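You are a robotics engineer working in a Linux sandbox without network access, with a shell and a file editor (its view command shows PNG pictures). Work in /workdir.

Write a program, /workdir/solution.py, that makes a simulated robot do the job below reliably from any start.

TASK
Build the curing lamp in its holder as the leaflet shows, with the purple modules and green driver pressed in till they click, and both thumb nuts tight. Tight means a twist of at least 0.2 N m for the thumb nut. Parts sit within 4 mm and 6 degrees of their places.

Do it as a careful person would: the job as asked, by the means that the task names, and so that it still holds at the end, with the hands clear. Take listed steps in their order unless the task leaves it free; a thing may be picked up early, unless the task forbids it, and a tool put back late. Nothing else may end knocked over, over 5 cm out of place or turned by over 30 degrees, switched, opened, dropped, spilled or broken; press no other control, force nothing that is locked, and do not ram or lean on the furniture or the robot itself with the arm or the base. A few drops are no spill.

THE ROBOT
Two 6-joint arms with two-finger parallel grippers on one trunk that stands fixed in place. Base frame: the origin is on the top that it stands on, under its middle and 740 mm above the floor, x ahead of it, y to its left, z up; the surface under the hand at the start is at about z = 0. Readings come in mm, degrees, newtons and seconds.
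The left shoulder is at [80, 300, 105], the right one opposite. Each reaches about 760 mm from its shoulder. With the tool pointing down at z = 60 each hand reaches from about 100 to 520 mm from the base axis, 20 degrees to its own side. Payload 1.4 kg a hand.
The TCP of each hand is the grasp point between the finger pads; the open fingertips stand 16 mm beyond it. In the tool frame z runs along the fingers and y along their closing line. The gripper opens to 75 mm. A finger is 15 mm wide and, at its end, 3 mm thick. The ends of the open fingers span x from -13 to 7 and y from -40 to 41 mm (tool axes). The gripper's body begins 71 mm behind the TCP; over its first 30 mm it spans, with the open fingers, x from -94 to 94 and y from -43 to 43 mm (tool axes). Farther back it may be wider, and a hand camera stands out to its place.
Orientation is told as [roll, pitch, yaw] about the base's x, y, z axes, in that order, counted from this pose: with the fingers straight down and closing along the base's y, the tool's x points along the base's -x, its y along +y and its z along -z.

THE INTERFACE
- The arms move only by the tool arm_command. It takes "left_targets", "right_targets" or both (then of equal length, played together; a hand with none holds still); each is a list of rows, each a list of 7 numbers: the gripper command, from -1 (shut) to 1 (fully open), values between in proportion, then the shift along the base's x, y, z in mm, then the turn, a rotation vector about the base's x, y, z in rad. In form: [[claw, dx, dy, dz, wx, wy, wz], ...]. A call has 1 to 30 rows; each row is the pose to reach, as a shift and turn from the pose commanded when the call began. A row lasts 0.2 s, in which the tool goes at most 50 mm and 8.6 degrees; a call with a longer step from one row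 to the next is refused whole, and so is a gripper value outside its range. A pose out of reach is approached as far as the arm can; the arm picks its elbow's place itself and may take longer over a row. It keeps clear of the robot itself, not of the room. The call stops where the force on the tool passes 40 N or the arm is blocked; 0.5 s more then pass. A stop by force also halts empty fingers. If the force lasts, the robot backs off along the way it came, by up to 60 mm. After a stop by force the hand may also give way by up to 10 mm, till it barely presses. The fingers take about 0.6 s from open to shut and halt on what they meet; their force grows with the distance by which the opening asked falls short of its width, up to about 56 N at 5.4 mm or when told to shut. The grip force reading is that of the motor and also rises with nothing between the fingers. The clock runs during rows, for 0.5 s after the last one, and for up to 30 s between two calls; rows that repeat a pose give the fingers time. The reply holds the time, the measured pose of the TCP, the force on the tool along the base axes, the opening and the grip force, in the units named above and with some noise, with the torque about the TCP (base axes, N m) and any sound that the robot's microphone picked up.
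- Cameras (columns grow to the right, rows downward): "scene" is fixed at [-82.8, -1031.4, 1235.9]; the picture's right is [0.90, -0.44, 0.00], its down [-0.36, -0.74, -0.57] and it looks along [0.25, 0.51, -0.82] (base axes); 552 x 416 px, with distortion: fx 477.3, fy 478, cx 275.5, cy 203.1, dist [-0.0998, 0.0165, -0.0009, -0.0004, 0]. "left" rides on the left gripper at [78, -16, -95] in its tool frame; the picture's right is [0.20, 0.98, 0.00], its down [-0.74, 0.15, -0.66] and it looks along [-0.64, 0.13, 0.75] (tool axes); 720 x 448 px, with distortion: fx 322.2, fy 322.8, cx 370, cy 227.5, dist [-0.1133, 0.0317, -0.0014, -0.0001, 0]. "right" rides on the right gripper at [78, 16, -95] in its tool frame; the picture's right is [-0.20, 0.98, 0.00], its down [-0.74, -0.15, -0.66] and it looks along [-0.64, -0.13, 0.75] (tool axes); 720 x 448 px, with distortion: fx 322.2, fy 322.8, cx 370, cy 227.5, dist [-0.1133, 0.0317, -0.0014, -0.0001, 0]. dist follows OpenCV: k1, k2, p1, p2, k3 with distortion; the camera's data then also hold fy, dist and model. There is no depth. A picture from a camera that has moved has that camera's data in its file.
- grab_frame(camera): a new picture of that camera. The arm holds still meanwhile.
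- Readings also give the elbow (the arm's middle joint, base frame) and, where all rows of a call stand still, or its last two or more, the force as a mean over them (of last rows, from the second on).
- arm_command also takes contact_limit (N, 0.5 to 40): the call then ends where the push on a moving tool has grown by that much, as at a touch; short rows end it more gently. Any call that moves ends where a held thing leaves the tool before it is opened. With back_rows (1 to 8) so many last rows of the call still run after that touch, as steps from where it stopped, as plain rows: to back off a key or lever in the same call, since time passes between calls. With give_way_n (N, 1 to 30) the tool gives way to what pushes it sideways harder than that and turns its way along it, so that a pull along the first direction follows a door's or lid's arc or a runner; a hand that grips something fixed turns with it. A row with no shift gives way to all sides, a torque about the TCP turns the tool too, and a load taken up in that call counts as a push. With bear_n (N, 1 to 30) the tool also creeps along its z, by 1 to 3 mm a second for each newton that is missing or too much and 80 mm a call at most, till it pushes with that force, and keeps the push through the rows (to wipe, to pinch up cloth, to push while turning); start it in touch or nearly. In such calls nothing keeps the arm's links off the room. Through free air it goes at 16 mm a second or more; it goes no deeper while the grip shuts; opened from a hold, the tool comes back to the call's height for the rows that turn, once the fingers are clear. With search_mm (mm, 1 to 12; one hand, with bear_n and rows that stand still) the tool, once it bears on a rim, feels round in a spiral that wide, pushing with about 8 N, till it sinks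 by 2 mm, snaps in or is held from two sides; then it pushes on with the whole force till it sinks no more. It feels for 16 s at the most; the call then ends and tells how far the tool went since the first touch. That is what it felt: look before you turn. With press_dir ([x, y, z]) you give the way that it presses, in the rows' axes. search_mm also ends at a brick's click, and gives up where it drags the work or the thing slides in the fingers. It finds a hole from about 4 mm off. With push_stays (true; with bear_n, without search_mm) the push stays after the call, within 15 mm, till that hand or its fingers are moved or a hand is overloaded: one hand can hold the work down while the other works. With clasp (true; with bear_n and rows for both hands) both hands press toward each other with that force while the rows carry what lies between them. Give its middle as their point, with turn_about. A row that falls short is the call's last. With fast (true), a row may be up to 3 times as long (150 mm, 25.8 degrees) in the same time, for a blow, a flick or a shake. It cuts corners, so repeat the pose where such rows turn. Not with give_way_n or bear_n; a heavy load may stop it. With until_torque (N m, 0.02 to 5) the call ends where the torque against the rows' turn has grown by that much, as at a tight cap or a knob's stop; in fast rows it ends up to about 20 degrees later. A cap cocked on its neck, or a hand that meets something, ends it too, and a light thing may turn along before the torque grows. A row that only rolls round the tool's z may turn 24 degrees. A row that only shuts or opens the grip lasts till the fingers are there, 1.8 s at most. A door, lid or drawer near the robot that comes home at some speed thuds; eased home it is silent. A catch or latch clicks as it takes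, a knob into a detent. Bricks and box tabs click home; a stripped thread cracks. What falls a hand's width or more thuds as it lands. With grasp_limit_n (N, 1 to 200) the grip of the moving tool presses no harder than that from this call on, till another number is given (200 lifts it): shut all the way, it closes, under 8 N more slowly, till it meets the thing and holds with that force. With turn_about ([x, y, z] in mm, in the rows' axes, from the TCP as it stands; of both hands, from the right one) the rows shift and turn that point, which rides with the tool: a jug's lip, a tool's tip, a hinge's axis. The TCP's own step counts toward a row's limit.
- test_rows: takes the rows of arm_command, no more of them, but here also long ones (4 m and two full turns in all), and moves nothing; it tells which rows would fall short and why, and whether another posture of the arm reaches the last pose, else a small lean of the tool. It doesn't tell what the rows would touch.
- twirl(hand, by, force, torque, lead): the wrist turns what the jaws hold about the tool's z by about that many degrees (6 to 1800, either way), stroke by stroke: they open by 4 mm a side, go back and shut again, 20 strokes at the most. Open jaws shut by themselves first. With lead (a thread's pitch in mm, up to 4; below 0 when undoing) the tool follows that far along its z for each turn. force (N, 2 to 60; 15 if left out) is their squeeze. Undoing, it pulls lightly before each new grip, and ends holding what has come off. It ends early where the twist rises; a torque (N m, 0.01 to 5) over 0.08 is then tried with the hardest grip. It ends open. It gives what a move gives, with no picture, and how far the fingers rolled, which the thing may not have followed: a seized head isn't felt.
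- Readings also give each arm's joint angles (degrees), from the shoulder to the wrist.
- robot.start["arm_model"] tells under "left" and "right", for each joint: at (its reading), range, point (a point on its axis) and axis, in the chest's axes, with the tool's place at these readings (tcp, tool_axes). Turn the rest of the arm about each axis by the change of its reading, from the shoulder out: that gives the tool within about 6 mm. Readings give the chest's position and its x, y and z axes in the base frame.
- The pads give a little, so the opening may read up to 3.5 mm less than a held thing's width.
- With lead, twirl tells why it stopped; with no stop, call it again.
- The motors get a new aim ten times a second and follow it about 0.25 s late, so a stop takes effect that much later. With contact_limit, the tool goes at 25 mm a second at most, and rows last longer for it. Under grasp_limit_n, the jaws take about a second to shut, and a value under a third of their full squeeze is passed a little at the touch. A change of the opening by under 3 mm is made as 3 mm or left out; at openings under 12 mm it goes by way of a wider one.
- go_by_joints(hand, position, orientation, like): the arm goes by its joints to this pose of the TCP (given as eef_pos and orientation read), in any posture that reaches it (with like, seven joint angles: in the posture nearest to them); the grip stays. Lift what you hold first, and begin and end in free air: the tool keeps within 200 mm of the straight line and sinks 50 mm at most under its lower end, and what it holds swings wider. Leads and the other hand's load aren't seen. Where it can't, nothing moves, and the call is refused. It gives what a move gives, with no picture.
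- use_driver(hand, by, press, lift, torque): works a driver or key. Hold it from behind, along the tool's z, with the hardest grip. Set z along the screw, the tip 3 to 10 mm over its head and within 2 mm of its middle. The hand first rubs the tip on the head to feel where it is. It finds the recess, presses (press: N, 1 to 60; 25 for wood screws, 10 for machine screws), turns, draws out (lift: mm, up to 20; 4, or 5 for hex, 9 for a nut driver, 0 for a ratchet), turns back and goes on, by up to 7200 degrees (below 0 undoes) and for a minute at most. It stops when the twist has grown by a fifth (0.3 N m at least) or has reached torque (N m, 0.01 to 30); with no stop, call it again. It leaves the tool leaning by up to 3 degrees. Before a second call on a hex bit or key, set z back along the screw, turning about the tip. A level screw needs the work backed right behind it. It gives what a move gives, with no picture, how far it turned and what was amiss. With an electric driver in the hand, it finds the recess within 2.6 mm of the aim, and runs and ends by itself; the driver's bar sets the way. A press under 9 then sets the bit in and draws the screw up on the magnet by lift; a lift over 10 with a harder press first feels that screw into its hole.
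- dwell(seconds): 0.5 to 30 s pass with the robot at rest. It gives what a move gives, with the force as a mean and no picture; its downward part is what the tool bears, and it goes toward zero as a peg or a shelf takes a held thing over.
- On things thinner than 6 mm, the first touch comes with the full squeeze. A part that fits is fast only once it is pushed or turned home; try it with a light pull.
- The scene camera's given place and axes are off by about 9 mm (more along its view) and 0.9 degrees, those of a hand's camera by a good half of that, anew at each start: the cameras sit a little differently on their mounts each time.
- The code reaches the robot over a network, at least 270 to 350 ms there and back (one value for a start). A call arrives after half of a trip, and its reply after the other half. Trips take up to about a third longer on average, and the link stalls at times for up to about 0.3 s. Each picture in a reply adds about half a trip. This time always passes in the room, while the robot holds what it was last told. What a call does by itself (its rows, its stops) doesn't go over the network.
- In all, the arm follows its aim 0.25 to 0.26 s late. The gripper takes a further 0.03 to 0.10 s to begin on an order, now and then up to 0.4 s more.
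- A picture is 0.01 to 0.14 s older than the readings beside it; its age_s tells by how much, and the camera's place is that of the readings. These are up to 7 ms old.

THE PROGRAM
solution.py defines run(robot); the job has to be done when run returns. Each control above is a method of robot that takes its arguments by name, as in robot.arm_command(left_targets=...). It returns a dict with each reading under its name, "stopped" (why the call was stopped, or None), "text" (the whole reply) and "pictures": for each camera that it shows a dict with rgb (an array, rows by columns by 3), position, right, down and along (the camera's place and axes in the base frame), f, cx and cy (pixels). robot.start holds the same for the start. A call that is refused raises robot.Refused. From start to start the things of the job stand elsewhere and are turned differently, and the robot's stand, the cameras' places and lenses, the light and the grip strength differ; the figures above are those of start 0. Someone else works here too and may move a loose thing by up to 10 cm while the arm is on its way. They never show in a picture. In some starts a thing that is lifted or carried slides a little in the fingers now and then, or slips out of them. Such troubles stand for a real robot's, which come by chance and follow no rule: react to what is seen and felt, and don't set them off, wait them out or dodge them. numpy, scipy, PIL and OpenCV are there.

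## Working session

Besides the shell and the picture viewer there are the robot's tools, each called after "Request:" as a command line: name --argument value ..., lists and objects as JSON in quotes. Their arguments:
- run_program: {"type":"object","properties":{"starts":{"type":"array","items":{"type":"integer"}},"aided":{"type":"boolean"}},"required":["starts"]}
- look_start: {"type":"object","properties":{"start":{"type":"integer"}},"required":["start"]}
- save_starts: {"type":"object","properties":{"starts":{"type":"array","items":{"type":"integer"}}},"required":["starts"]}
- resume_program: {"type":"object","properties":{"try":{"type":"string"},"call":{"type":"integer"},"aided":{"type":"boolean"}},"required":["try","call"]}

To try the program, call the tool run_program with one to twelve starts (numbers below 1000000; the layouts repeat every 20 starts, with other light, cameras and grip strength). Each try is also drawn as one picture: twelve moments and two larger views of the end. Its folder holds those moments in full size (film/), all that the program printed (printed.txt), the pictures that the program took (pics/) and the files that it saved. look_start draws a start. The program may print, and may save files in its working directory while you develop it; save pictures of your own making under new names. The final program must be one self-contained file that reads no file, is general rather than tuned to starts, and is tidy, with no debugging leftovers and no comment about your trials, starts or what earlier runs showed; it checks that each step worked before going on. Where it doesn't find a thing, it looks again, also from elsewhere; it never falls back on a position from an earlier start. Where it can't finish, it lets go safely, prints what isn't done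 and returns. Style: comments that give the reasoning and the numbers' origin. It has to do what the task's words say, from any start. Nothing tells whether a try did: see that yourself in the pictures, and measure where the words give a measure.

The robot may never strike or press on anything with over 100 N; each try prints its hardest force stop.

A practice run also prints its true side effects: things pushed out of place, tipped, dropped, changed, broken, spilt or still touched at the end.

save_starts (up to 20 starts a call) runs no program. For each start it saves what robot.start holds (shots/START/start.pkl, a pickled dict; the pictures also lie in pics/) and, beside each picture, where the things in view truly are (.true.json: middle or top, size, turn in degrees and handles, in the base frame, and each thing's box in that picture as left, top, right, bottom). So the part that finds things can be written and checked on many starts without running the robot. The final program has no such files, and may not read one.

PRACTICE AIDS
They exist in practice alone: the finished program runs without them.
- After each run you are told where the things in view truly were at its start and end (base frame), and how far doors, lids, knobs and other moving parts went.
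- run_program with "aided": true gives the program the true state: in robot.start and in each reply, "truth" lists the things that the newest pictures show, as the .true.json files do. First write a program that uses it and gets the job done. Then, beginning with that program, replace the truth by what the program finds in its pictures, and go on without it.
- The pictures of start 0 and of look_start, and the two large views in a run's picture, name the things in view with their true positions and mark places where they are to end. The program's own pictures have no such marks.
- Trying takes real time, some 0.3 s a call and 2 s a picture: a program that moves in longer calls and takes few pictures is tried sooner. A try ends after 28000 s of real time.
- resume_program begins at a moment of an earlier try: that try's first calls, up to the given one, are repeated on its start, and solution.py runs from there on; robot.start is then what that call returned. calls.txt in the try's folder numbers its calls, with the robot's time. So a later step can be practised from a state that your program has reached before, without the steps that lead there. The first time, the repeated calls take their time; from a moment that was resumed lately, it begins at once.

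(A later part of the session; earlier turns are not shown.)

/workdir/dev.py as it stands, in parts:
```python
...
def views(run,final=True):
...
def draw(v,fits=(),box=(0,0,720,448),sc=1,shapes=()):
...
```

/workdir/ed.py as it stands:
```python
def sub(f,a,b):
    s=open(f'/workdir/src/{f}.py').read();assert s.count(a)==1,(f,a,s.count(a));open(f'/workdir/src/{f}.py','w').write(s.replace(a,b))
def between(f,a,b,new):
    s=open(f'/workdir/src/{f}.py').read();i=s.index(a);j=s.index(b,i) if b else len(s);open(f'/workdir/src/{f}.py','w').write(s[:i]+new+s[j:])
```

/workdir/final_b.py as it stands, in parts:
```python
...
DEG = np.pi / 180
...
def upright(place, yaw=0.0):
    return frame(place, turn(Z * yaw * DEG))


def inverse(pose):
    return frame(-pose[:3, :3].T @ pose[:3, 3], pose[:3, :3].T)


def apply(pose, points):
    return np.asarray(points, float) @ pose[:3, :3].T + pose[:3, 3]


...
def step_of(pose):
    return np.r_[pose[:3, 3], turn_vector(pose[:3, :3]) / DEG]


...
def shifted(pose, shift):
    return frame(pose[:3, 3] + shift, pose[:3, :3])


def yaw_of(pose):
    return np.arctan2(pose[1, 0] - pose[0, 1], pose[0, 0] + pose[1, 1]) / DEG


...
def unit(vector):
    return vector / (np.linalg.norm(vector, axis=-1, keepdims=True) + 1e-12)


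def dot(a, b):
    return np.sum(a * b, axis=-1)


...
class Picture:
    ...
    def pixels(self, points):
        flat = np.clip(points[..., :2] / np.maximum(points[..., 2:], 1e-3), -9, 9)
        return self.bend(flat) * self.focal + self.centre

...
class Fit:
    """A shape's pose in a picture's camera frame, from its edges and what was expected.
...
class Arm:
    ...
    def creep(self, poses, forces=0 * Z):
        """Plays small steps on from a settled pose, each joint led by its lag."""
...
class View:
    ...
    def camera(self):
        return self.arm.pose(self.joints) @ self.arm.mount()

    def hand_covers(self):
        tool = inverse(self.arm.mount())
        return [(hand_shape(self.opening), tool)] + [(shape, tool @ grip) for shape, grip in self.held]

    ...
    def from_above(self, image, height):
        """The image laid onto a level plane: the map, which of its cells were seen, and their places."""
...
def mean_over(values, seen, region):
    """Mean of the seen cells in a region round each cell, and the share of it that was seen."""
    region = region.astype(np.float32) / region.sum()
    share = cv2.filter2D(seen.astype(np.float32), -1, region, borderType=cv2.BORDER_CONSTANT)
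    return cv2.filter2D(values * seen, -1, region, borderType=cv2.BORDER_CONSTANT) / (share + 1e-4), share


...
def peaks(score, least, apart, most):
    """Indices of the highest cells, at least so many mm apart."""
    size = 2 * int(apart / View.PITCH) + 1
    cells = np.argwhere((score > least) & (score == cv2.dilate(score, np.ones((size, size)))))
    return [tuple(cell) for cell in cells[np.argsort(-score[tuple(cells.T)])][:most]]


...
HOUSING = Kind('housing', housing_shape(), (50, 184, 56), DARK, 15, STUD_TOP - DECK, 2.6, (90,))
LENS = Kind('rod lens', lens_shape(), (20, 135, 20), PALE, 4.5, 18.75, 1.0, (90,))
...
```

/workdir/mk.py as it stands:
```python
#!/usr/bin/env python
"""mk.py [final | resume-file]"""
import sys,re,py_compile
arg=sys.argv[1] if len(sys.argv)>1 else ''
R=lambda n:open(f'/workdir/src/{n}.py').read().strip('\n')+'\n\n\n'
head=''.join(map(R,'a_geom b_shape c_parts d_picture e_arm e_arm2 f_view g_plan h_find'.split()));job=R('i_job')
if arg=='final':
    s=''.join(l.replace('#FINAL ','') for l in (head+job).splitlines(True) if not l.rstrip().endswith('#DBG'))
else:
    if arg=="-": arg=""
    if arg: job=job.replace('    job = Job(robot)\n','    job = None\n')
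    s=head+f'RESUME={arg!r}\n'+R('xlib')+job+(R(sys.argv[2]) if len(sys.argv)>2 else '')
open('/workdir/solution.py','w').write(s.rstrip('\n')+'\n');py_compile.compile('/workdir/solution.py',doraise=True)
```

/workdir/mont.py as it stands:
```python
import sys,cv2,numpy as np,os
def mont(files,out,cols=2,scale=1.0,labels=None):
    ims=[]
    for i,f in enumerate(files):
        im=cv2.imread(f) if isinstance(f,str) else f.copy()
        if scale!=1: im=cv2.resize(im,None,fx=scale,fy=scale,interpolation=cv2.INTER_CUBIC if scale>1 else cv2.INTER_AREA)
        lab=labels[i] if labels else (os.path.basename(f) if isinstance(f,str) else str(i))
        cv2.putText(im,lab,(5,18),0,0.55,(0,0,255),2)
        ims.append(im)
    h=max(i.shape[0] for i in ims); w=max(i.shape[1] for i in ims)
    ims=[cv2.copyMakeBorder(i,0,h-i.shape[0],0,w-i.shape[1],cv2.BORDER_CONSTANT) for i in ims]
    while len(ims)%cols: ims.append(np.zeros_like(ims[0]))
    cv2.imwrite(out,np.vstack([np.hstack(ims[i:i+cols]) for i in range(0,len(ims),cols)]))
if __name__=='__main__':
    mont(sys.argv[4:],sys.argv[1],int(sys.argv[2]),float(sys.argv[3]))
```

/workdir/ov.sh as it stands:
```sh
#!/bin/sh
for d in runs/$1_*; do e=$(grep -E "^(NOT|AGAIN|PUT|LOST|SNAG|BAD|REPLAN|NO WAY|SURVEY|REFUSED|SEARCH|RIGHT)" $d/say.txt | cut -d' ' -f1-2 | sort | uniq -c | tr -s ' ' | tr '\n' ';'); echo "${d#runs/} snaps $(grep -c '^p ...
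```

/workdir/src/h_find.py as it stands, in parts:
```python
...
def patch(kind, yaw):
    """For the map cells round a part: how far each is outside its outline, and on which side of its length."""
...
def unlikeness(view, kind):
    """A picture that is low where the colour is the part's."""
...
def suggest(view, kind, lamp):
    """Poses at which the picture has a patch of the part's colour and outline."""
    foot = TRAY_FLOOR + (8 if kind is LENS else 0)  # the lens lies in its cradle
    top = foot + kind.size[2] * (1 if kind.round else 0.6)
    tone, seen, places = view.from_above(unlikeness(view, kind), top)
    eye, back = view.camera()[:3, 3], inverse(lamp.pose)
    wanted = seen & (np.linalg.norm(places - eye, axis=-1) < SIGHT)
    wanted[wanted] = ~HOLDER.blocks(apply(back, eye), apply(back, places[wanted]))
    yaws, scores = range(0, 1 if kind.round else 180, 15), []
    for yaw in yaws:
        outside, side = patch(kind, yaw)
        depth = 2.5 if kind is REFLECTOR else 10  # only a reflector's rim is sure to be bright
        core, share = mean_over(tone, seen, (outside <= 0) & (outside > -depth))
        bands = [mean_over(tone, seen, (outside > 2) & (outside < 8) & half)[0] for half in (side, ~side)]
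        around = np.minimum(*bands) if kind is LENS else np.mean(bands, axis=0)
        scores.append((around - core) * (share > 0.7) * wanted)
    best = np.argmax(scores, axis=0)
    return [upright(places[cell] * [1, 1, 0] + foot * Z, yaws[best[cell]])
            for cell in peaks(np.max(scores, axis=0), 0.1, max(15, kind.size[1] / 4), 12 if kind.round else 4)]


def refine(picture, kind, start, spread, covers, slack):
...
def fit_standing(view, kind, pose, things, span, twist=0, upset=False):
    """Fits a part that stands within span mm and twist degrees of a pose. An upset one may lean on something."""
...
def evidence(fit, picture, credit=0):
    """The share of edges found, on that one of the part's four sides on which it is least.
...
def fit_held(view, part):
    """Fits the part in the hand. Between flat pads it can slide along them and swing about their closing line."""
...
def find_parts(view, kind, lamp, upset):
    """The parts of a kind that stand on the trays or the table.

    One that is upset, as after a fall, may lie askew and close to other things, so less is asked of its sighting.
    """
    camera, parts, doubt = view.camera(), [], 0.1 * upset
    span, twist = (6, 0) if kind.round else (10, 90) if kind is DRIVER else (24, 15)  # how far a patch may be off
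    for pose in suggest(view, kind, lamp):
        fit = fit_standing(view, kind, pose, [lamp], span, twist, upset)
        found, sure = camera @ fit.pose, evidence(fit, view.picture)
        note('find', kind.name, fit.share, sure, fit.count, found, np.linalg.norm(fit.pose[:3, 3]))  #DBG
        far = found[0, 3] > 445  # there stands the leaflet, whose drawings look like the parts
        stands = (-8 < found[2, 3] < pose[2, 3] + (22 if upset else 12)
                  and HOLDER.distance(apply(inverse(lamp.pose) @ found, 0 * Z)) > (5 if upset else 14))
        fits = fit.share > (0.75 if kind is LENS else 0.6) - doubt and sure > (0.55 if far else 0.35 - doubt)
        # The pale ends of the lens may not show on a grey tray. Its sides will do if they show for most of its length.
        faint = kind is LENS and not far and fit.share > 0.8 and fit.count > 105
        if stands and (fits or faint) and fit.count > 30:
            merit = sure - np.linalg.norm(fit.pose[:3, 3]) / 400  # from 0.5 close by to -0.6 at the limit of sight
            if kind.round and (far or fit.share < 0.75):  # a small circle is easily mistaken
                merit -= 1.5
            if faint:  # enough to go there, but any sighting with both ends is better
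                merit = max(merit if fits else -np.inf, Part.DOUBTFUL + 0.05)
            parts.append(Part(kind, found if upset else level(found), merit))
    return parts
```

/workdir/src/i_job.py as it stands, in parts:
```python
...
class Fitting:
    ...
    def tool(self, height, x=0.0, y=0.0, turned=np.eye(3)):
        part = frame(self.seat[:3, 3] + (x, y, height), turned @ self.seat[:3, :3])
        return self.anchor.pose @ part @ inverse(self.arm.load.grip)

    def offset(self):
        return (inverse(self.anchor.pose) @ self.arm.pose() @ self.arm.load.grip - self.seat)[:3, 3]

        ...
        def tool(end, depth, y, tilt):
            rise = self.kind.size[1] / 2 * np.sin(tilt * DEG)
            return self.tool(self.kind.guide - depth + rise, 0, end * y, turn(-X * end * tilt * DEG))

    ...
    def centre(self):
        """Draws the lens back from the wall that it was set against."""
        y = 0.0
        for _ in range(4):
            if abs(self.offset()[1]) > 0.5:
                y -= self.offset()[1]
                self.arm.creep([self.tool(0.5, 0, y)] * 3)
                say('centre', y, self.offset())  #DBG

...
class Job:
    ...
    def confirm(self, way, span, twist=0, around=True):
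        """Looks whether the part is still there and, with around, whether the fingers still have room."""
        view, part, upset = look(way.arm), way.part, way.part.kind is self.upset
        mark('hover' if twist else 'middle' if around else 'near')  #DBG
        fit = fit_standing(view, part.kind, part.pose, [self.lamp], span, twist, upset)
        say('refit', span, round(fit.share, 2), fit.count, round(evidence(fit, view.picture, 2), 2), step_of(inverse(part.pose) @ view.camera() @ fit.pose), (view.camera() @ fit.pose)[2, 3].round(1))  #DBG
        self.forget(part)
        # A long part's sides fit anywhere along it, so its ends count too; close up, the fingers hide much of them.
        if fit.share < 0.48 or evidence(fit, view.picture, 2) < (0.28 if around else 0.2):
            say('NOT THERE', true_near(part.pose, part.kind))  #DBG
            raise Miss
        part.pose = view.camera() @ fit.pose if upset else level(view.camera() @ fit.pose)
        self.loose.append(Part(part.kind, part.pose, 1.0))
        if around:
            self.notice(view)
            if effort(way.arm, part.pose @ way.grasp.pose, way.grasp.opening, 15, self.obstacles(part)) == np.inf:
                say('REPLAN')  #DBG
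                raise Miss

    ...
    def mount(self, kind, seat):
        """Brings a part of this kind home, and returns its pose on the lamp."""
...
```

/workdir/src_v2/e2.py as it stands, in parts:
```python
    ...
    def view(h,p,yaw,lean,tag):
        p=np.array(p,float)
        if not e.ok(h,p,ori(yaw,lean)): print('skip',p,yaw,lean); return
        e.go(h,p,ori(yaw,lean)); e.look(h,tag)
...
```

```bash
cd /workdir && for f in runs/0{28,29,30,36,43}_*/say.txt; do awk -v f=${f:5:12} '/^== /{k=$2; lean=$5} /^refit 3 /{if(k=="housing") print $5, $3, $4, "lean", lean, f}' $f; done | sort -n | head -14; grep -c . /dev/null; cat > t60.py <<'E'
from dev import *
ims=[];lab=[]
for run in sys.argv[1:]:
    v=[v for v in views(run) if v.tag=='near' and v.kind is HOUSING][-1]
    pose=[p for n,p in v.d['loose'] if n=='housing'][0]
    f=fit_standing(v,HOUSING,pose,[v.lamp],3,0)
    along = unit(v.picture.pixels(apply(f.pose, f.place + Y)) - v.picture.pixels(apply(f.pose, f.place)))
    sides = np.round(np.arctan2(dot(f.normal, along[:, ::-1] * [-1, 1]), dot(f.normal, along)) / DEG / 90) % 4
    print(run,[(int(f.found[sides==s].sum()),int((sides==s).sum())) for s in range(4)])
    ims.append(draw(v,[f],(100,0,620,448)));lab.append(run)
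mont(ims,'v/m4.png',3,1,lab)
E
```

```text
0.27 0.75 174 lean 12 043_start213
0.29 0.73 161 lean 12 036_start99/
0.29 0.78 163 lean 0 029_start74/
0.29 0.81 167 lean 0 036_start111
0.31 0.78 178 lean 0 029_start71/
0.31 0.83 186 lean 0 030_start81/
0.33 0.76 172 lean 6 036_start77/
0.33 0.84 176 lean 0 028_start54/
0.35 0.82 194 lean 0 029_start70/
0.35 0.84 200 lean 0 028_start55/
0.36 0.78 175 lean 0 028_start51/
0.36 0.79 165 lean 0 030_start91/
0.36 0.82 177 lean 0 028_start41/
0.36 0.86 181 lean 0 043_start211
0
```

```bash
cd /workdir && python t60.py 043_start213 036_start99 029_start74
```

```text
043_start213 [(2, 13), (53, 90), (20, 22), (99, 106)]
036_start99 [(2, 12), (53, 88), (12, 16), (94, 106)]
029_start74 [(2, 12), (66, 92), (8, 12), (87, 93)]
```

View /workdir/v/m4.png

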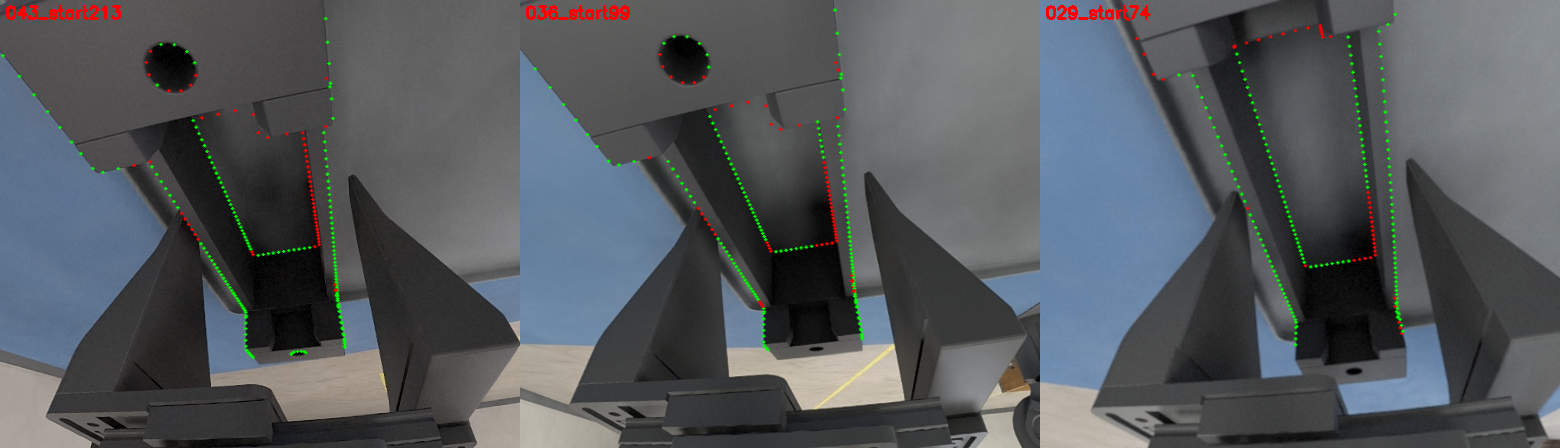

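```bash
cd /workdir && python - <<'E'
from ed import *
sub('i_job','''        # A long part's sides fit anywhere along it, so its ends count too; close up, the fingers hide much of them.
        if fit.share < 0.48 or evidence(fit, view.picture, 2) < (0.28 if around else 0.2):
''','''        # A long part's sides fit anywhere along it, so its ends count too; close up, little of them is in view.
        if fit.share < 0.48 or evidence(fit, view.picture, 2 if around else 6) < 0.28:
''')
E
./mk.py
```

```text
(no output)
```

Request:
run_program --starts '[52019,7733,308,219]' --aided true

```text
start 52019: the program ran to its end; ended at 1222 s after 474 calls; force stops 0; side effects: none; picture: runs/047_start52019/film.png
truly, at the start (base frame, mm): reflector middle [270.0, 130.0, 18.0], turned -74.0 degrees; reflector middle [290.0, 63.0, 18.0], turned -74.0 degrees; reflector middle [309.0, -4.0, 18.0], turned -74.0 degrees; lamp housing middle [361.0, 84.0, 32.0], turned -74.0 degrees; rod lens middle [238.0, -635.0, 22.0], turned -30.0 degrees; glare hood middle [299.0, -671.0, 16.0], turned -120.0 degrees; light module middle [205.0, 111.0, 11.0], turned -74.0 degrees; light module middle [225.0, 44.0, 11.0], turned -74.0 degrees; light module middle [245.0, -23.0, 11.0], turned -74.0 degrees; thumb nut middle [175.0, -605.0, 12.0], turned -120.0 degrees; thumb nut middle [140.0, -666.0, 12.0], turned -120.0 degrees; driver block middle [219.0, -538.0, 22.0], turned -120.0 degrees; finned lamp base middle [310.0, -300.0, 60.0], turned -90.0 degrees; leaflet middle [604.0, -292.0, 133.0], turned -98.0 degrees; kitting tray middle [297.0, 65.0, 7.0], turned -74.0 degrees; lens cradle middle [238.0, -635.0, 12.0], turned -120.0 degrees
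truly, at the end (base frame, mm): reflector middle [311.0, -273.0, 65.0], turned -153.0 degrees; reflector middle [311.0, -313.0, 65.0], turned -118.0 degrees; reflector middle [311.0, -234.0, 65.0], turned -150.0 degrees; lamp housing middle [311.0, -275.0, 74.0], turned -90.0 degrees; rod lens middle [312.0, -273.0, 92.0], turned -178.0 degrees; glare hood middle [312.0, -275.0, 95.0], turned 90.0 degrees; light module middle [311.0, -234.0, 53.0], turned -102.0 degrees; light module middle [311.0, -274.0, 53.0], turned -88.0 degrees; light module middle [311.0, -314.0, 53.0], turned -118.0 degrees; thumb nut middle [311.0, -196.0, 115.0], turned -139.0 degrees; thumb nut middle [311.0, -352.0, 115.0], turned -150.0 degrees; driver block middle [311.0, -399.0, 64.0], turned -90.0 degrees; lens cradle middle [238.0, -635.0, 12.0], turned -120.0 degrees; kitting tray middle [242.0, -638.0, 7.0], turned -120.0 degrees; finned lamp base middle [311.0, -299.0, 60.0], turned -90.0 degrees
Done: 4 clicks heard, nuts tightened to 0.46 0.48 N m
left 0 call 471 t 1214.3 cpu 290

start 7733: the program ran to its end; ended at 1267 s after 484 calls; force stops 0; side effects: none; picture: runs/047_start7733/film.png
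truly, at the start (base frame, mm): reflector middle [306.0, 169.0, 18.0], turned -101.0 degrees; reflector middle [294.0, 100.0, 18.0], turned -101.0 degrees; reflector middle [281.0, 31.0, 18.0], turned -101.0 degrees; lamp housing middle [366.0, 86.0, 32.0], turned -101.0 degrees; rod lens middle [192.0, -613.0, 22.0], turned -18.0 degrees; glare hood middle [259.0, -635.0, 16.0], turned -108.0 degrees; light module middle [241.0, 181.0, 11.0], turned -101.0 degrees; light module middle [228.0, 112.0, 11.0], turned -101.0 degrees; light module middle [215.0, 43.0, 11.0], turned -101.0 degrees; thumb nut middle [123.0, -597.0, 12.0], turned -108.0 degrees; thumb nut middle [102.0, -663.0, 12.0], turned -108.0 degrees; driver block middle [153.0, -522.0, 22.0], turned -108.0 degrees; finned lamp base middle [260.0, -250.0, 60.0], turned -90.0 degrees; leaflet middle [591.0, -268.0, 133.0], turned -85.0 degrees; kitting tray middle [301.0, 98.0, 7.0], turned -101.0 degrees; lens cradle middle [192.0, -613.0, 12.0], turned -108.0 degrees
truly, at the end (base frame, mm): lamp housing middle [261.0, -225.0, 74.0], turned -90.0 degrees; rod lens middle [262.0, -223.0, 92.0], turned -178.0 degrees; glare hood middle [261.0, -225.0, 95.0], turned 90.0 degrees; thumb nut middle [261.0, -146.0, 115.0], turned -78.0 degrees; thumb nut middle [261.0, -302.0, 115.0], turned -107.0 degrees; driver block middle [260.0, -349.0, 64.0], turned 90.0 degrees; lens cradle middle [191.0, -613.0, 12.0], turned -108.0 degrees; kitting tray middle [196.0, -615.0, 7.0], turned -108.0 degrees; finned lamp base middle [261.0, -249.0, 60.0], turned -90.0 degrees
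Done: 4 clicks heard, nuts tightened to 0.4 0.39 N m
left 0 call 481 t 1258.8 cpu 353

start 308: the program ran to its end; ended at 1252 s after 496 calls; force stops 0; side effects: none; picture: runs/047_start308/film.png
truly, at the start (base frame, mm): reflector middle [325.0, 128.0, 18.0], turned -90.0 degrees; reflector middle [325.0, 58.0, 18.0], turned -90.0 degrees; reflector middle [325.0, -12.0, 18.0], turned -90.0 degrees; lamp housing middle [399.0, 58.0, 32.0], turned -90.0 degrees; rod lens middle [248.0, -657.0, 22.0], turned 29.0 degrees; glare hood middle [311.0, -623.0, 16.0], turned -61.0 degrees; light module middle [258.0, 128.0, 11.0], turned -90.0 degrees; light module middle [258.0, 58.0, 11.0], turned -90.0 degrees; light module middle [258.0, -12.0, 11.0], turned -90.0 degrees; thumb nut middle [189.0, -695.0, 12.0], turned -61.0 degrees; thumb nut middle [223.0, -756.0, 12.0], turned -61.0 degrees; driver block middle [155.0, -622.0, 22.0], turned -61.0 degrees; finned lamp base middle [310.0, -300.0, 60.0], turned -90.0 degrees; leaflet middle [621.0, -207.0, 133.0], turned -94.0 degrees; kitting tray middle [333.0, 58.0, 7.0], turned -90.0 degrees; kitting tray middle [253.0, -655.0, 7.0], turned -61.0 degrees
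truly, at the end (base frame, mm): reflector middle [310.0, -235.0, 65.0], turned -119.0 degrees; reflector middle [311.0, -314.0, 65.0], turned -121.0 degrees; reflector middle [311.0, -274.0, 65.0], turned -150.0 degrees; lamp housing middle [311.0, -273.0, 74.0], turned -90.0 degrees; rod lens middle [311.0, -272.0, 92.0], turned -179.0 degrees; glare hood middle [310.0, -273.0, 96.0], turned 90.0 degrees; light module middle [310.0, -234.0, 53.0], turned -151.0 degrees; light module middle [310.0, -274.0, 53.0], turned -105.0 degrees; light module middle [310.0, -314.0, 53.0], turned -135.0 degrees; thumb nut middle [310.0, -352.0, 116.0], turned 39.0 degrees; thumb nut middle [310.0, -196.0, 116.0], turned 13.0 degrees; driver block middle [310.0, -399.0, 64.0], turned -90.0 degrees; lens cradle middle [248.0, -657.0, 12.0], turned -61.0 degrees; kitting tray middle [253.0, -655.0, 7.0], turned -61.0 degrees; finned lamp base middle [310.0, -299.0, 60.0], turned -90.0 degrees
Done: 4 clicks heard, nuts tightened to 0.39 0.38 N m
left 0 call 491 t 1244.4 cpu 301

start 219: the program ran to its end; ended at 1117 s after 455 calls; force stops 0; side effects: none; picture: runs/047_start219/film.png
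truly, at the start (base frame, mm): reflector middle [270.0, 130.0, 18.0], turned -74.0 degrees; reflector middle [290.0, 63.0, 18.0], turned -74.0 degrees; reflector middle [309.0, -4.0, 18.0], turned -74.0 degrees; lamp housing middle [361.0, 84.0, 32.0], turned -74.0 degrees; rod lens middle [238.0, -635.0, 22.0], turned -30.0 degrees; glare hood middle [299.0, -671.0, 16.0], turned -120.0 degrees; light module middle [205.0, 111.0, 11.0], turned -74.0 degrees; light module middle [225.0, 44.0, 11.0], turned -74.0 degrees; light module middle [245.0, -23.0, 11.0], turned -74.0 degrees; thumb nut middle [175.0, -605.0, 12.0], turned -120.0 degrees; thumb nut middle [140.0, -666.0, 12.0], turned -120.0 degrees; finned lamp base middle [310.0, -300.0, 60.0], turned -90.0 degrees; leaflet middle [604.0, -292.0, 133.0], turned -98.0 degrees; kitting tray middle [297.0, 65.0, 7.0], turned -74.0 degrees; lens cradle middle [238.0, -635.0, 12.0], turned -120.0 degrees; kitting tray middle [242.0, -638.0, 7.0], turned -120.0 degrees
truly, at the end (base frame, mm): reflector middle [311.0, -233.0, 65.0], turned -163.0 degrees; reflector middle [311.0, -314.0, 65.0], turned -111.0 degrees; reflector middle [311.0, -273.0, 65.0], turned -149.0 degrees; lamp housing middle [311.0, -275.0, 74.0], turned -90.0 degrees; rod lens middle [311.0, -275.0, 92.0], turned 180.0 degrees; glare hood middle [311.0, -275.0, 95.0], turned 90.0 degrees; light module middle [311.0, -234.0, 53.0], turned -102.0 degrees; light module middle [311.0, -314.0, 53.0], turned -118.0 degrees; light module middle [311.0, -274.0, 53.0], turned -87.0 degrees; thumb nut middle [311.0, -196.0, 115.0], turned -132.0 degrees; thumb nut middle [311.0, -352.0, 115.0], turned -150.0 degrees; driver block middle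 [311.0, -399.0, 64.0], turned 90.0 degrees; lens cradle middle [238.0, -636.0, 12.0], turned -120.0 degrees; kitting tray middle [242.0, -638.0, 7.0], turned -120.0 degrees; finned lamp base middle [311.0, -299.0, 60.0], turned -90.0 degrees
Done: 4 clicks heard, nuts tightened to 0.42 0.36 N m
left 0 call 452 t 1108.8 cpu 275
```

```bash
cd /workdir && ./ov.sh 047; for s in 52019 7733 308 219; do grep -A4 -E "^SURVEY (rod|hous)|^== rod" runs/047_start$s/say.txt | grep -E "SURVEY|==|refit 20" | cut -c1-150; echo; done; python - <<'E'
import pickle,numpy as np
np.set_printoptions(precision=0,suppress=True)
for s in ('7733',):
    L=pickle.load(open(f'/workdir/runs/047_start{s}/log.pkl','rb'))
    for l in L:
        if l[0]=='note' and l[2]=='find' and l[3]=='rod lens' and np.hypot(l[7][0,3]-192,l[7][1,3]+613)<70: print(l[1],round(l[4],2),round(l[5],2),l[6],l[7][:3,3],round(l[8]))
E
```

```text
047_start219 snaps 4 tight 0.42 0.36 | 1 SURVEY driver; 1 SURVEY housing;
047_start308 snaps 4 tight 0.39 0.38 | 1 NOT THERE; 2 REFUSED arm_command; 1 SURVEY driver; 1 SURVEY reflector; 1 SURVEY rod;
047_start52019 snaps 4 tight 0.46 0.48 | 1 AGAIN call; 1 SEARCH 12; 1 SEARCH 15; 2 SEARCH 9; 1 SURVEY driver; 1 SURVEY housing;
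047_start7733 snaps 4 tight 0.4 0.39 | 1 REPLAN; 1 SURVEY driver; 1 SURVEY rod;
SURVEY housing call 216 t 586.8 cpu 219
== housing right lean 12 cost 11.3 [357.5  85.4   4.1] merit -0.3 known 9 call 224 t 623.3 cpu 249
refit 20 0.82 247 0.75 [-0.3  1.4  2.5  0.6 -0.2  0. ] 6.7
== rod lens right lean 0 cost 17.3 [ 240.  -639.2   11.7] merit -0.34 known 8 call 260 t 721.4 cpu 264
refit 20 0.94 152 0.87 [ 1.4  1.4  0.1 -1.2 -0.  -0.2] 11.7

SURVEY rod lens call 248 t 653.6 cpu 242
== rod lens right lean 0 cost 12.8 [ 182.6 -617.7   10.6] merit -0.23 known 5 call 284 t 798.3 cpu 329
refit 20 0.9 146 0.73 [ 1.6 -0.2  1.1 -1.5 -0.   0.2] 11.7

SURVEY rod lens call 266 t 720.7 cpu 274
== rod lens right lean 0 cost 11.7 [ 230.9 -661.1   10.4] merit -0.65 known 4 call 268 t 727.5 cpu 278
refit 20 0.91 147 0.8 [-0.1 -0.4  1.9 -1.3  0.  -0.3] 12.3

SURVEY housing call 201 t 513.9 cpu 206
== housing right lean 12 cost 11.4 [358.6  86.6   4.7] merit -0.23 known 5 call 209 t 550.5 cpu 238
refit 20 0.82 260 0.75 [-1.8  1.4  2.2  0.9 -0.2 -0.3] 6.9
== rod lens right lean 0 cost 12.7 [ 237.4 -645.7   11.8] merit -0.65 known 4 call 239 t 628.5 cpu 252
refit 20 0.91 148 0.82 [ 1.  -8.8  3.6  0.2 -0.  -0. ] 15.3

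111 0.92 0.0 82 [ 183. -625.    9.] 369
111 0.58 0.0 88 [ 202. -562.    9.] 335
113 0.11 0.04 13 [ 152. -627.   10.] 260
113 0.59 0.0 83 [ 219. -567.   23.] 214
116 0.17 0.0 15 [ 149. -614.   12.] 223
116 0.53 0.0 74 [ 222. -573.    9.] 199
250 0.6 0.5 89 [ 202. -562.    8.] 334
250 0.94 0.0 77 [ 182. -626.    9.] 368
282 0.43 0.0 53 [ 215. -564.   13.] 362
284 0.91 0.78 148 [ 183. -618.   11.] 404
286 0.9 0.77 146 [ 183. -613.   14.] 208
289 0.96 0.78 149 [ 183. -612.   15.] 156
```

```bash
cd /workdir && grep -B6 -A8 REFUSED runs/047_start308/say.txt | cut -c1-260; echo ----; grep -B22 -A14 AGAIN runs/047_start52019/say.txt | cut -c1-160
```

```text
hook at wall [-1.8  2.9 20.7] [0.  4.3 2.2]
hook level [-0.9  1.9 14.8] [-0.2  2.8  3.5]
sink 8.8 [-0.5  2.4  9.7] [-0.2  2.   4.9]
sink 3.7 [-0.5  1.1  5.2] [-0.1  2.5  5.9]
sink -1 [-0.3  1.3  4.7] [ 0.3  2.8 10.7]
in hand 0.7 62 [ 6.9 -0.   0.9  0.1 15.4  0.7] tip 8.6
REFUSED arm_command row 1 steps farther than a row can; nothing moved
centre 7.97 [ 0.5 -7.8  3.1]
REFUSED arm_command row 1 steps farther than a row can; nothing moved
centre 15.72 [ 0.5 -7.8  3.1]
centre 23.47 [1.7 6.2 4.1]
centre 17.24 [0.9 6.8 3.8]
lamp 0.85 92 [ 0.   1.8 -0.  -0.   0.  -0. ]
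seated 0.86 98 [ 0.6  0.2  0.2  0.2  0.  -0.2] ('TRUE', [310.0, -273.0, 92.0], -180.0, 90, 82.0)
== hood right lean 0 cost 9.8 [ 292.7 -625.4    5.4] merit 0.37 known 3 call 322 t 858.6 cpu 286
refit 20 0.99 315 0.98 [ 0.1 -0.2  0.4 -0.2  0.3 -0.1] 5.8
refit 6 0.86 224 0.73 [-1.7 -0.4 -0.6 -0.2  0.   0.2] 5.2
----
lamp 0.96 138 [-0.7 -0.1  0.2  0.  -0.  -0.1]
seated 0.92 134 [-0.5  0.6  0.1  0.1  0.1 -0. ] ('TRUE', [310.0, -274.0, 65.0], -152.0, 0, 51.0)
== reflector right lean 0 cost 10.1 [306.   -2.1   5.6] merit 0.4 known 12 call 174 t 456.8 cpu 203
refit 20 0.81 117 0.76 [-0.4 -0.   0.  -0.1 -0.1  0. ] 5.6
refit 6 0.85 123 0.68 [ 0.2 -0.  -0.6 -0.2 -0.1  0. ] 5.1
refit 3 0.9 130 0.85 [ 0.1 -0.1  0.2 -0.2 -0.2 -0. ] 5.3
at grasp [-0.6  0.1 -0.2  0.   0.  -0.1]
grip 31.7 1.6
in hand 0.96 109 [-0.6  0.1 -0.2  0.1 -0.3  0. ] tip 14.0
lamp 0.84 83 [ 0.5  0.7  0.4  0.  -0.  -0.1]
aligned [-0.7  3.1 29.5]
in hand 0.96 109 [-0.6  0.1 -0.2  0.1 -0.3  0. ] tip 14.0
lamp 0.79 56 [-0.1  0.7  0.  -0.  -0.   0.1]
aligned [-0.9 -0.1 11.8]
sink 5.5 [-0.4 -0.5  3.6] [ 1.  -1.1  3. ]
sink -1 [-0.3 -0.6  3.3] [1.6 1.2 8.3]
SEARCH 9 [ 0.1 -1.2  3.7]
sink -1 [ 0.1 -1.1  3.5] [2.9 0.6 5.9]
SEARCH 12 [-0.1 -0.6  3.8]
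sink -1 [-0.  -1.   3.5] [1.2 0.5 6.9]
SEARCH 15 [-0.2  0.2  3.7]
sink -1 [-0.1 -0.3  3.2] [2.  1.1 8.9]
AGAIN call 203 t 562.4 cpu 218
in hand 0.94 108 [-0.9  0.1  3.6  0.1 -1.5  0. ] tip 17.9
lamp 0.85 78 [ 0.3 -0.2 -0.9 -0.   0.  -0.1]
aligned [ 1.1  1.  27. ]
in hand 0.96 111 [-0.9  0.1  3.6  0.1 -1.4  0. ] tip 17.9
lamp 0.79 60 [-0.1 -0.2 -0.3 -0.  -0.   0. ]
aligned [ 0.2  1.  12.9]
sink 7.1 [-0.8  0.6  3.5] [-0.3 -0.7  1.3]
sink -1 [-0.5  0.5  0.7] [ 1.3 -0.5  5.8]
lamp 0.87 54 [-0.9  0.1 -0.   0.   0.   0.1]
seated 0.95 134 [-0.2  0.4  0.3  0.1  0.1 -0. ] ('TRUE', [310.0, -234.0, 65.0], -150.0, 0, 51.0)
SURVEY housing call 216 t 586.8 cpu 219
== housing right lean 12 cost 11.3 [357.5  85.4   4.1] merit -0.3 known 9 call 224 t 623.3 cpu 249
refit 20 0.82 247 0.75 [-0.3  1.4  2.5  0.6 -0.2  0. ] 6.7
refit 6 0.85 208 0.74 [-0.9 -0.2  0.   0.4 -0.2  0. ] 6.7
```

```bash
cd /workdir && cat > t61.py <<'E'
from dev import *
v={v.call:v for v in views(sys.argv[1])}[int(sys.argv[2])];kind=LENS
foot=12;top=foot+12
tone,seen,places=v.from_above(unlikeness(v,kind),top)
rgb=v.from_above(v.picture.rgb,top)[0]
S=suggest(v,kind,v.lamp)
for p in S:
    f=fit_standing(v,kind,p,[v.lamp],24,15);print(p[:3,3],yaw_of(p),f.share,f.count,(v.camera()@f.pose)[:3,3])
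sc=[]
for yaw in range(0,180,15):
    outside,side=patch(kind,yaw)
    core,share=mean_over(tone,seen,(outside<=0)&(outside>-10))
    bands=[mean_over(tone,seen,(outside>2)&(outside<8)&h)[0] for h in (side,~side)]
    sc.append((np.minimum(*bands)-core)*(share>0.7)*seen)
sc=np.max(sc,0)
c=np.unravel_index(np.argmin(np.linalg.norm(places[...,:2]-eval(sys.argv[3]),axis=-1)),seen.shape);w=np.s_[max(c[0]-90,0):c[0]+90,max(c[1]-90,0):c[1]+90]
print('score near',sc[c[0]-15:c[0]+15,c[1]-15:c[1]+15].max(),'peaks',[(places[k][:2].round().tolist(),round(float(sc[k]),2)) for k in peaks(sc,0.03,15,10)])
g=lambda a:cv2.cvtColor(np.clip(a,0,255).astype(np.uint8),cv2.COLOR_GRAY2BGR)
t=tone[w]-np.median(tone[w])
mont([rgb[w][...,::-1].astype(np.uint8),g(128-t*400),g(sc[w]*1000)],'v/m4.png',3,2.5,['rgb','like','score'])
E
python t61.py 047_start7733 252 "(183,-618)"
```

```text
[ 524. -477.   12.] 75.0 0.6358024691358025 103 [ 552.66 -485.71   12.64]
[ 299.  -325.5   12. ] 90.0 0.28888888888888886 13 [ 270.44 -326.68   14.22]
[ 246.5 -387.    12. ] 105.0 0.4876543209876543 79 [ 270.21 -396.58   11.56]
[ 546.5 -378.    12. ] 0.0 0.7222222222222222 117 [ 555.19 -379.28    7.37]
score near 0.16557932 peaks [([264.0, -326.0], 0.34), ([533.0, -478.0], 0.3), ([228.0, -345.0], 0.22), ([246.0, -387.0], 0.21), ([546.0, -378.0], 0.19), ([497.0, -424.0], 0.19), ([478.0, -278.0], 0.17), ([485.0, -350.0], 0.17), ([182.0, -622.0], 0.17), ([484.0, -330.0], 0.17)]
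```

View /workdir/v/m4.png

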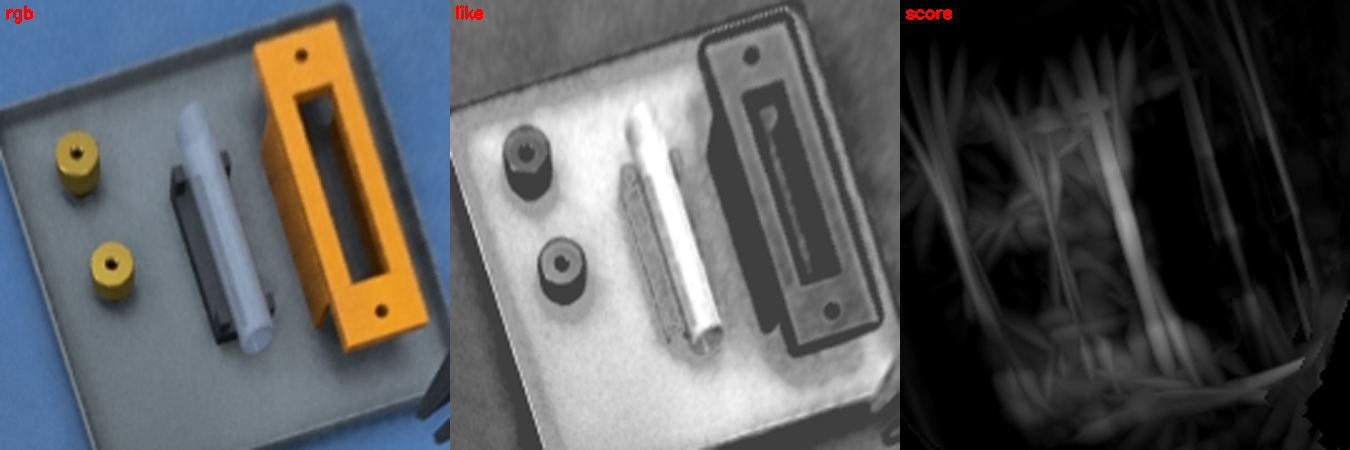

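```bash
cd /workdir && grep -B16 "hook at wall" runs/047_start308/say.txt | cut -c1-150; cat > t62.py <<'E'
from dev import *
V=[v for v in views(sys.argv[1]) if v.part is not None and v.part.kind is LENS]
ims=[];lab=[]
for v in V[-2:]:
    f=fit_held(v,v.part);tool=inverse(v.arm.mount())
    across=np.abs(v.part.taken[1,:3]);spread=np.r_[2.5-2*across,0.7+2*across]
    k=Fit(v.picture,LENS.shape,tool@v.part.taken,spread/2.5,v.hand_covers()[:1],4)
    for g in (f,k):
        print(v.call,g.share,g.count,evidence(g,v.picture,2),step_of(v.arm.mount()@g.pose@inverse(v.part.taken)))
    ims+=[draw(v,[f],(180,0,560,400),1.2)];lab+=[f'{v.call} chosen']
ims+=[draw(v,[k],(180,0,560,400),1.2),draw(v,[],(180,0,560,400),1.2)];lab+=['kept','plain']
mont(ims,'v/m4.png',4,1,lab)
E
python t62.py 047_start308
```

```text
in hand 0.93 82 [-1.9 -0.1  0.9 -0.   1.8  0.4] tip 6.2
lamp 0.71 105 [-0.3 -1.4  0.3 -0.1 -0.   0. ]
aligned [ 87.6 -61.2  36.7]
UNSETTLED [-1.7 -3.2  5. ] 1.5
in hand 0.94 80 [ 8.5 -0.  -0.5  0.   5.5  0.6] tip 5.7
lamp 0.9 75 [ 0.3  0.1 -0.1  0.   0.   0. ]
aligned [ -1.9 -15.5  28.3]
in hand 0.8 73 [ 0.2  0.2 -1.1  0.1  7.   0.3] tip 4.4
lamp 0.94 64 [-0.3  0.   0.1 -0.  -0.   0.1]
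aligned [-1.6  6.7 22.7]
UNSETTLED [-0.3  1.9  0.7] 1.5
in hand 0.83 75 [ 0.2  0.1 -0.9  0.1  7.5  0.4] tip 4.6
lamp 0.93 66 [ 0.2 -0.3 -0.1  0.   0.  -0.1]
aligned [-0.5  2.1 22.3]
UNSETTLED [-0.8  2.8  1.7] 0.5
hook in -1 [-0.3  3.5 20.9]
hook at wall [-1.8  2.9 20.7] [0.  4.3 2.2]
301 0.8333333333333334 75 0.3333333333333333 [ 0.21  0.12 -0.88  0.06  7.54  0.43]
301 0.42528735632183906 37 0.2857142857142857 [-0.08  0.16  0.21  0.05  0.21  0.05]
314 0.6966292134831461 62 0.5740740740740741 [ 6.9  -0.03  0.94  0.07 15.35  0.7 ]
314 0.4482758620689655 39 0.2857142857142857 [-0.04  0.09 -0.17  0.03  0.12  0.08]
```

View /workdir/v/m4.png

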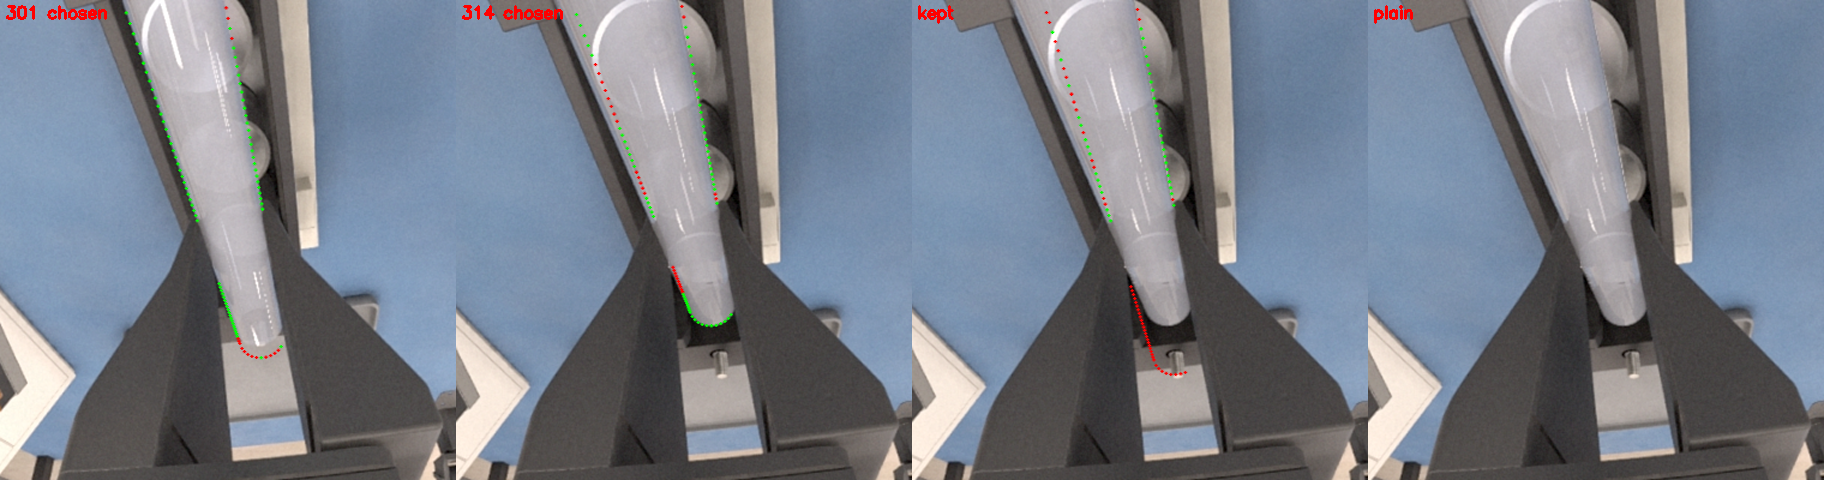

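```bash
cd /workdir && python - <<'E'
from ed import *
sub('i_job','''        """Draws the lens back from the wall that it was set against."""
        y = 0.0
        for _ in range(4):
            if abs(self.offset()[1]) > 0.5:
                y -= self.offset()[1]
                self.arm.creep([self.tool(0.5, 0, y)] * 3)
''','''        """Draws the lens back from the wall that it was set against. An end that lies on top of a wall drops in."""
        eased, y = shifted(self.arm.pose(self.arm.aim), 1.5 * Z), 0.0
        for _ in range(4):
            if abs(self.offset()[1]) > 0.5:
                y = np.clip(y - self.offset()[1], -10, 10)
                self.arm.creep([shifted(eased, y * self.anchor.pose[:3, 1])] * 3)
''')
sub('h_find','''    best = np.argmax(scores, axis=0)
    return [upright(places[cell] * [1, 1, 0] + foot * Z, yaws[best[cell]])
            for cell in peaks(np.max(scores, axis=0), 0.1, max(15, kind.size[1] / 4), 12 if kind.round else 4)]
''','''    best = np.argmax(scores, axis=0)
    most = 12 if kind.round or kind is LENS else 4  # small patches and pale strips are common
    return [upright(places[cell] * [1, 1, 0] + foot * Z, yaws[best[cell]])
            for cell in peaks(np.max(scores, axis=0), 0.1, max(15, kind.size[1] / 4), most)]
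''')
E
cat > t63.py <<'E'
from dev import *
# all lens sightings in the views without a load, by the current rules
for run in sys.argv[1:]:
    V=views(run);T={tuple(k['centre']) for v in V for k in v.truth or [] if k['name']=='rod lens' and k['centre'][2]<40}
    t=time.process_time();n=0;out=[]
    for v in V:
        if v.part is not None or v.d['done']>8 or v.tag in ('after','near'): continue
        n+=1
        for p in find_parts(v,LENS,v.lamp,False):
            m=min(np.hypot(*(p.pose[:2,3]-c[:2])) for c in T)
            out.append(f'{v.call}:{p.merit:.2f}'+('' if m<36 else f' FALSE{p.pose[:3,3].round()}'))
    print(run,n,'views',round((time.process_time()-t)/n,2),'s',' '.join(out),flush=True)
E
export OMP_NUM_THREADS=1 OPENBLAS_NUM_THREADS=1; (python t63.py 047_start7733 047_start308 043_start210 043_start212 043_start214 043_start216 043_start218 043_start224 > a.txt & python t63.py 047_start52019 047_start219 043_start211 043_start213 043_start215 043_start217 043_start219 043_start225 > b.txt; wait); cat a.txt b.txt; rm a.txt b.txt; ls runs/047_start308/*.pkl | tr '\n' ' '
```

```text
047_start7733 49 views 1.37 s 252:-0.16 284:-0.23 286:0.25 289:0.39
047_start308 38 views 1.35 s 3:-0.44 104:-0.65 106:-0.30 193:-0.49 195:-0.27 268:-0.65 270:0.12 273:-0.65
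043_start210 30 views 1.36 s 3:-0.65 98:-0.20 226:0.29 229:-0.65
043_start212 37 views 1.25 s 3:-0.65 270:-0.21 272:0.23 275:-0.65
043_start214 34 views 1.48 s 3:-0.40 104:0.03 197:-0.33 199:-0.29 201:-0.52 234:0.08 237:-0.65 237:-0.65
043_start216 30 views 1.59 s 3:-0.50 225:-0.40 227:0.24 230:-0.65
043_start218 33 views 1.3 s 3:0.02 5:-0.10 7:-0.65 11:-0.44 13:-0.65 251:0.32 251:-0.65 254:-0.65
043_start224 31 views 1.2 s 3:-0.00 5:-0.65 13:-0.65 242:0.37 245:-0.65
047_start52019 34 views 1.4 s 220:-0.34 220:-0.61 FALSE[ 560. -386.    9.] 263:0.20 266:-0.65
047_start219 34 views 1.43 s 205:-0.65 242:0.29 245:-0.65
043_start211 33 views 1.36 s 3:-0.48 233:-0.41 235:0.19 238:-0.65
043_start213 38 views 1.42 s 328:-0.26 330:0.28 333:0.32 333:-0.65
043_start215 30 views 1.49 s 3:-0.65 230:-0.43 232:0.18 235:-0.65 235:-0.65
043_start217 30 views 1.36 s 3:-0.49 233:-0.42 235:0.25 238:0.30 238:0.14
043_start219 64 views 1.4 s 202:-0.65 204:-0.65 245:-0.65 279:-0.65 285:-0.65 287:-0.65 307:0.30 310:-0.65
043_start225 30 views 1.35 s 3:-0.41 5:-0.06 13:-0.65 242:0.37 245:0.45 245:-0.65
runs/047_start308/log.pkl runs/047_start308/s102.pkl runs/047_start308/s137.pkl runs/047_start308/s162.pkl runs/047_start308/s185.pkl runs/047_start308/s223.pkl runs/047_start308/s24.pkl runs/047_start308/s266.pkl runs/047_start308/s322.pkl runs/047_start308/s351.pkl runs/047_start308/s421.pkl runs/047_start308/s50.pkl runs/047_start308/s77.pkl 
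```

```bash
cd /workdir && python - <<'E'
from ed import *
sub('h_find','''            if kind.round and (far or fit.share < 0.75):  # a small circle is easily mistaken
''','''            if (kind.round or kind is LENS) and (far or fit.share < 0.75):  # so plain an outline is easily mistaken
''')
E
./mk.py /workdir/runs/047_start308/s266.pkl; sed -n '/^def find_parts/,$p' src/h_find.py
```

```text
def find_parts(view, kind, lamp, upset):
    """The parts of a kind that stand on the trays or the table.

    One that is upset, as after a fall, may lie askew and close to other things, so less is asked of its sighting.
    """
    camera, parts, doubt = view.camera(), [], 0.1 * upset
    span, twist = (6, 0) if kind.round else (10, 90) if kind is DRIVER else (24, 15)  # how far a patch may be off
    for pose in suggest(view, kind, lamp):
        fit = fit_standing(view, kind, pose, [lamp], span, twist, upset)
        found, sure = camera @ fit.pose, evidence(fit, view.picture)
        note('find', kind.name, fit.share, sure, fit.count, found, np.linalg.norm(fit.pose[:3, 3]))  #DBG
        far = found[0, 3] > 445  # there stands the leaflet, whose drawings look like the parts
        stands = (-8 < found[2, 3] < pose[2, 3] + (22 if upset else 12)
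                  and HOLDER.distance(apply(inverse(lamp.pose) @ found, 0 * Z)) > (5 if upset else 14))
        fits = fit.share > (0.75 if kind is LENS else 0.6) - doubt and sure > (0.55 if far else 0.35 - doubt)
        # The pale ends of the lens may not show on a grey tray. Its sides will do if they show for most of its length.
        faint = kind is LENS and not far and fit.share > 0.8 and fit.count > 105
        if stands and (fits or faint) and fit.count > 30:
            merit = sure - np.linalg.norm(fit.pose[:3, 3]) / 400  # from 0.5 close by to -0.6 at the limit of sight
            if (kind.round or kind is LENS) and (far or fit.share < 0.75):  # so plain an outline is easily mistaken
                merit -= 1.5
            if faint:  # enough to go there, but any sighting with both ends is better
                merit = max(merit if fits else -np.inf, Part.DOUBTFUL + 0.05)
            parts.append(Part(kind, found if upset else level(found), merit))
    return parts
```

Request:
resume_program --try "047_start308" --call 266 --aided true

```text
start 308: the program ran to its end; ended at 1238 s after 223 calls; force stops 0; side effects: none; picture: runs/048_start308/film.png
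truly, at the start (base frame, mm): reflector middle [325.0, 128.0, 18.0], turned -90.0 degrees; reflector middle [325.0, 58.0, 18.0], turned -90.0 degrees; reflector middle [325.0, -12.0, 18.0], turned -90.0 degrees; lamp housing middle [399.0, 58.0, 32.0], turned -90.0 degrees; rod lens middle [248.0, -657.0, 22.0], turned 29.0 degrees; glare hood middle [311.0, -623.0, 16.0], turned -61.0 degrees; light module middle [258.0, 128.0, 11.0], turned -90.0 degrees; light module middle [258.0, 58.0, 11.0], turned -90.0 degrees; light module middle [258.0, -12.0, 11.0], turned -90.0 degrees; thumb nut middle [189.0, -695.0, 12.0], turned -61.0 degrees; thumb nut middle [223.0, -756.0, 12.0], turned -61.0 degrees; driver block middle [155.0, -622.0, 22.0], turned -61.0 degrees; finned lamp base middle [310.0, -300.0, 60.0], turned -90.0 degrees; leaflet middle [621.0, -207.0, 133.0], turned -94.0 degrees; kitting tray middle [333.0, 58.0, 7.0], turned -90.0 degrees; kitting tray middle [253.0, -655.0, 7.0], turned -61.0 degrees
truly, at the end (base frame, mm): lamp housing middle [309.0, -275.0, 74.0], turned -90.0 degrees; rod lens middle [308.0, -276.0, 92.0], turned -175.0 degrees; glare hood middle [310.0, -275.0, 95.0], turned 90.0 degrees; thumb nut middle [309.0, -352.0, 115.0], turned -86.0 degrees; thumb nut middle [309.0, -196.0, 115.0], turned -66.0 degrees; driver block middle [309.0, -399.0, 64.0], turned -91.0 degrees; lens cradle middle [248.0, -657.0, 12.0], turned -61.0 degrees; kitting tray middle [253.0, -655.0, 7.0], turned -61.0 degrees; finned lamp base middle [309.0, -299.0, 60.0], turned -90.0 degrees
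Done: 4 clicks heard, nuts tightened to 0.36 0.36 N m
left 0 call 486 t 1230.6 cpu 25
```

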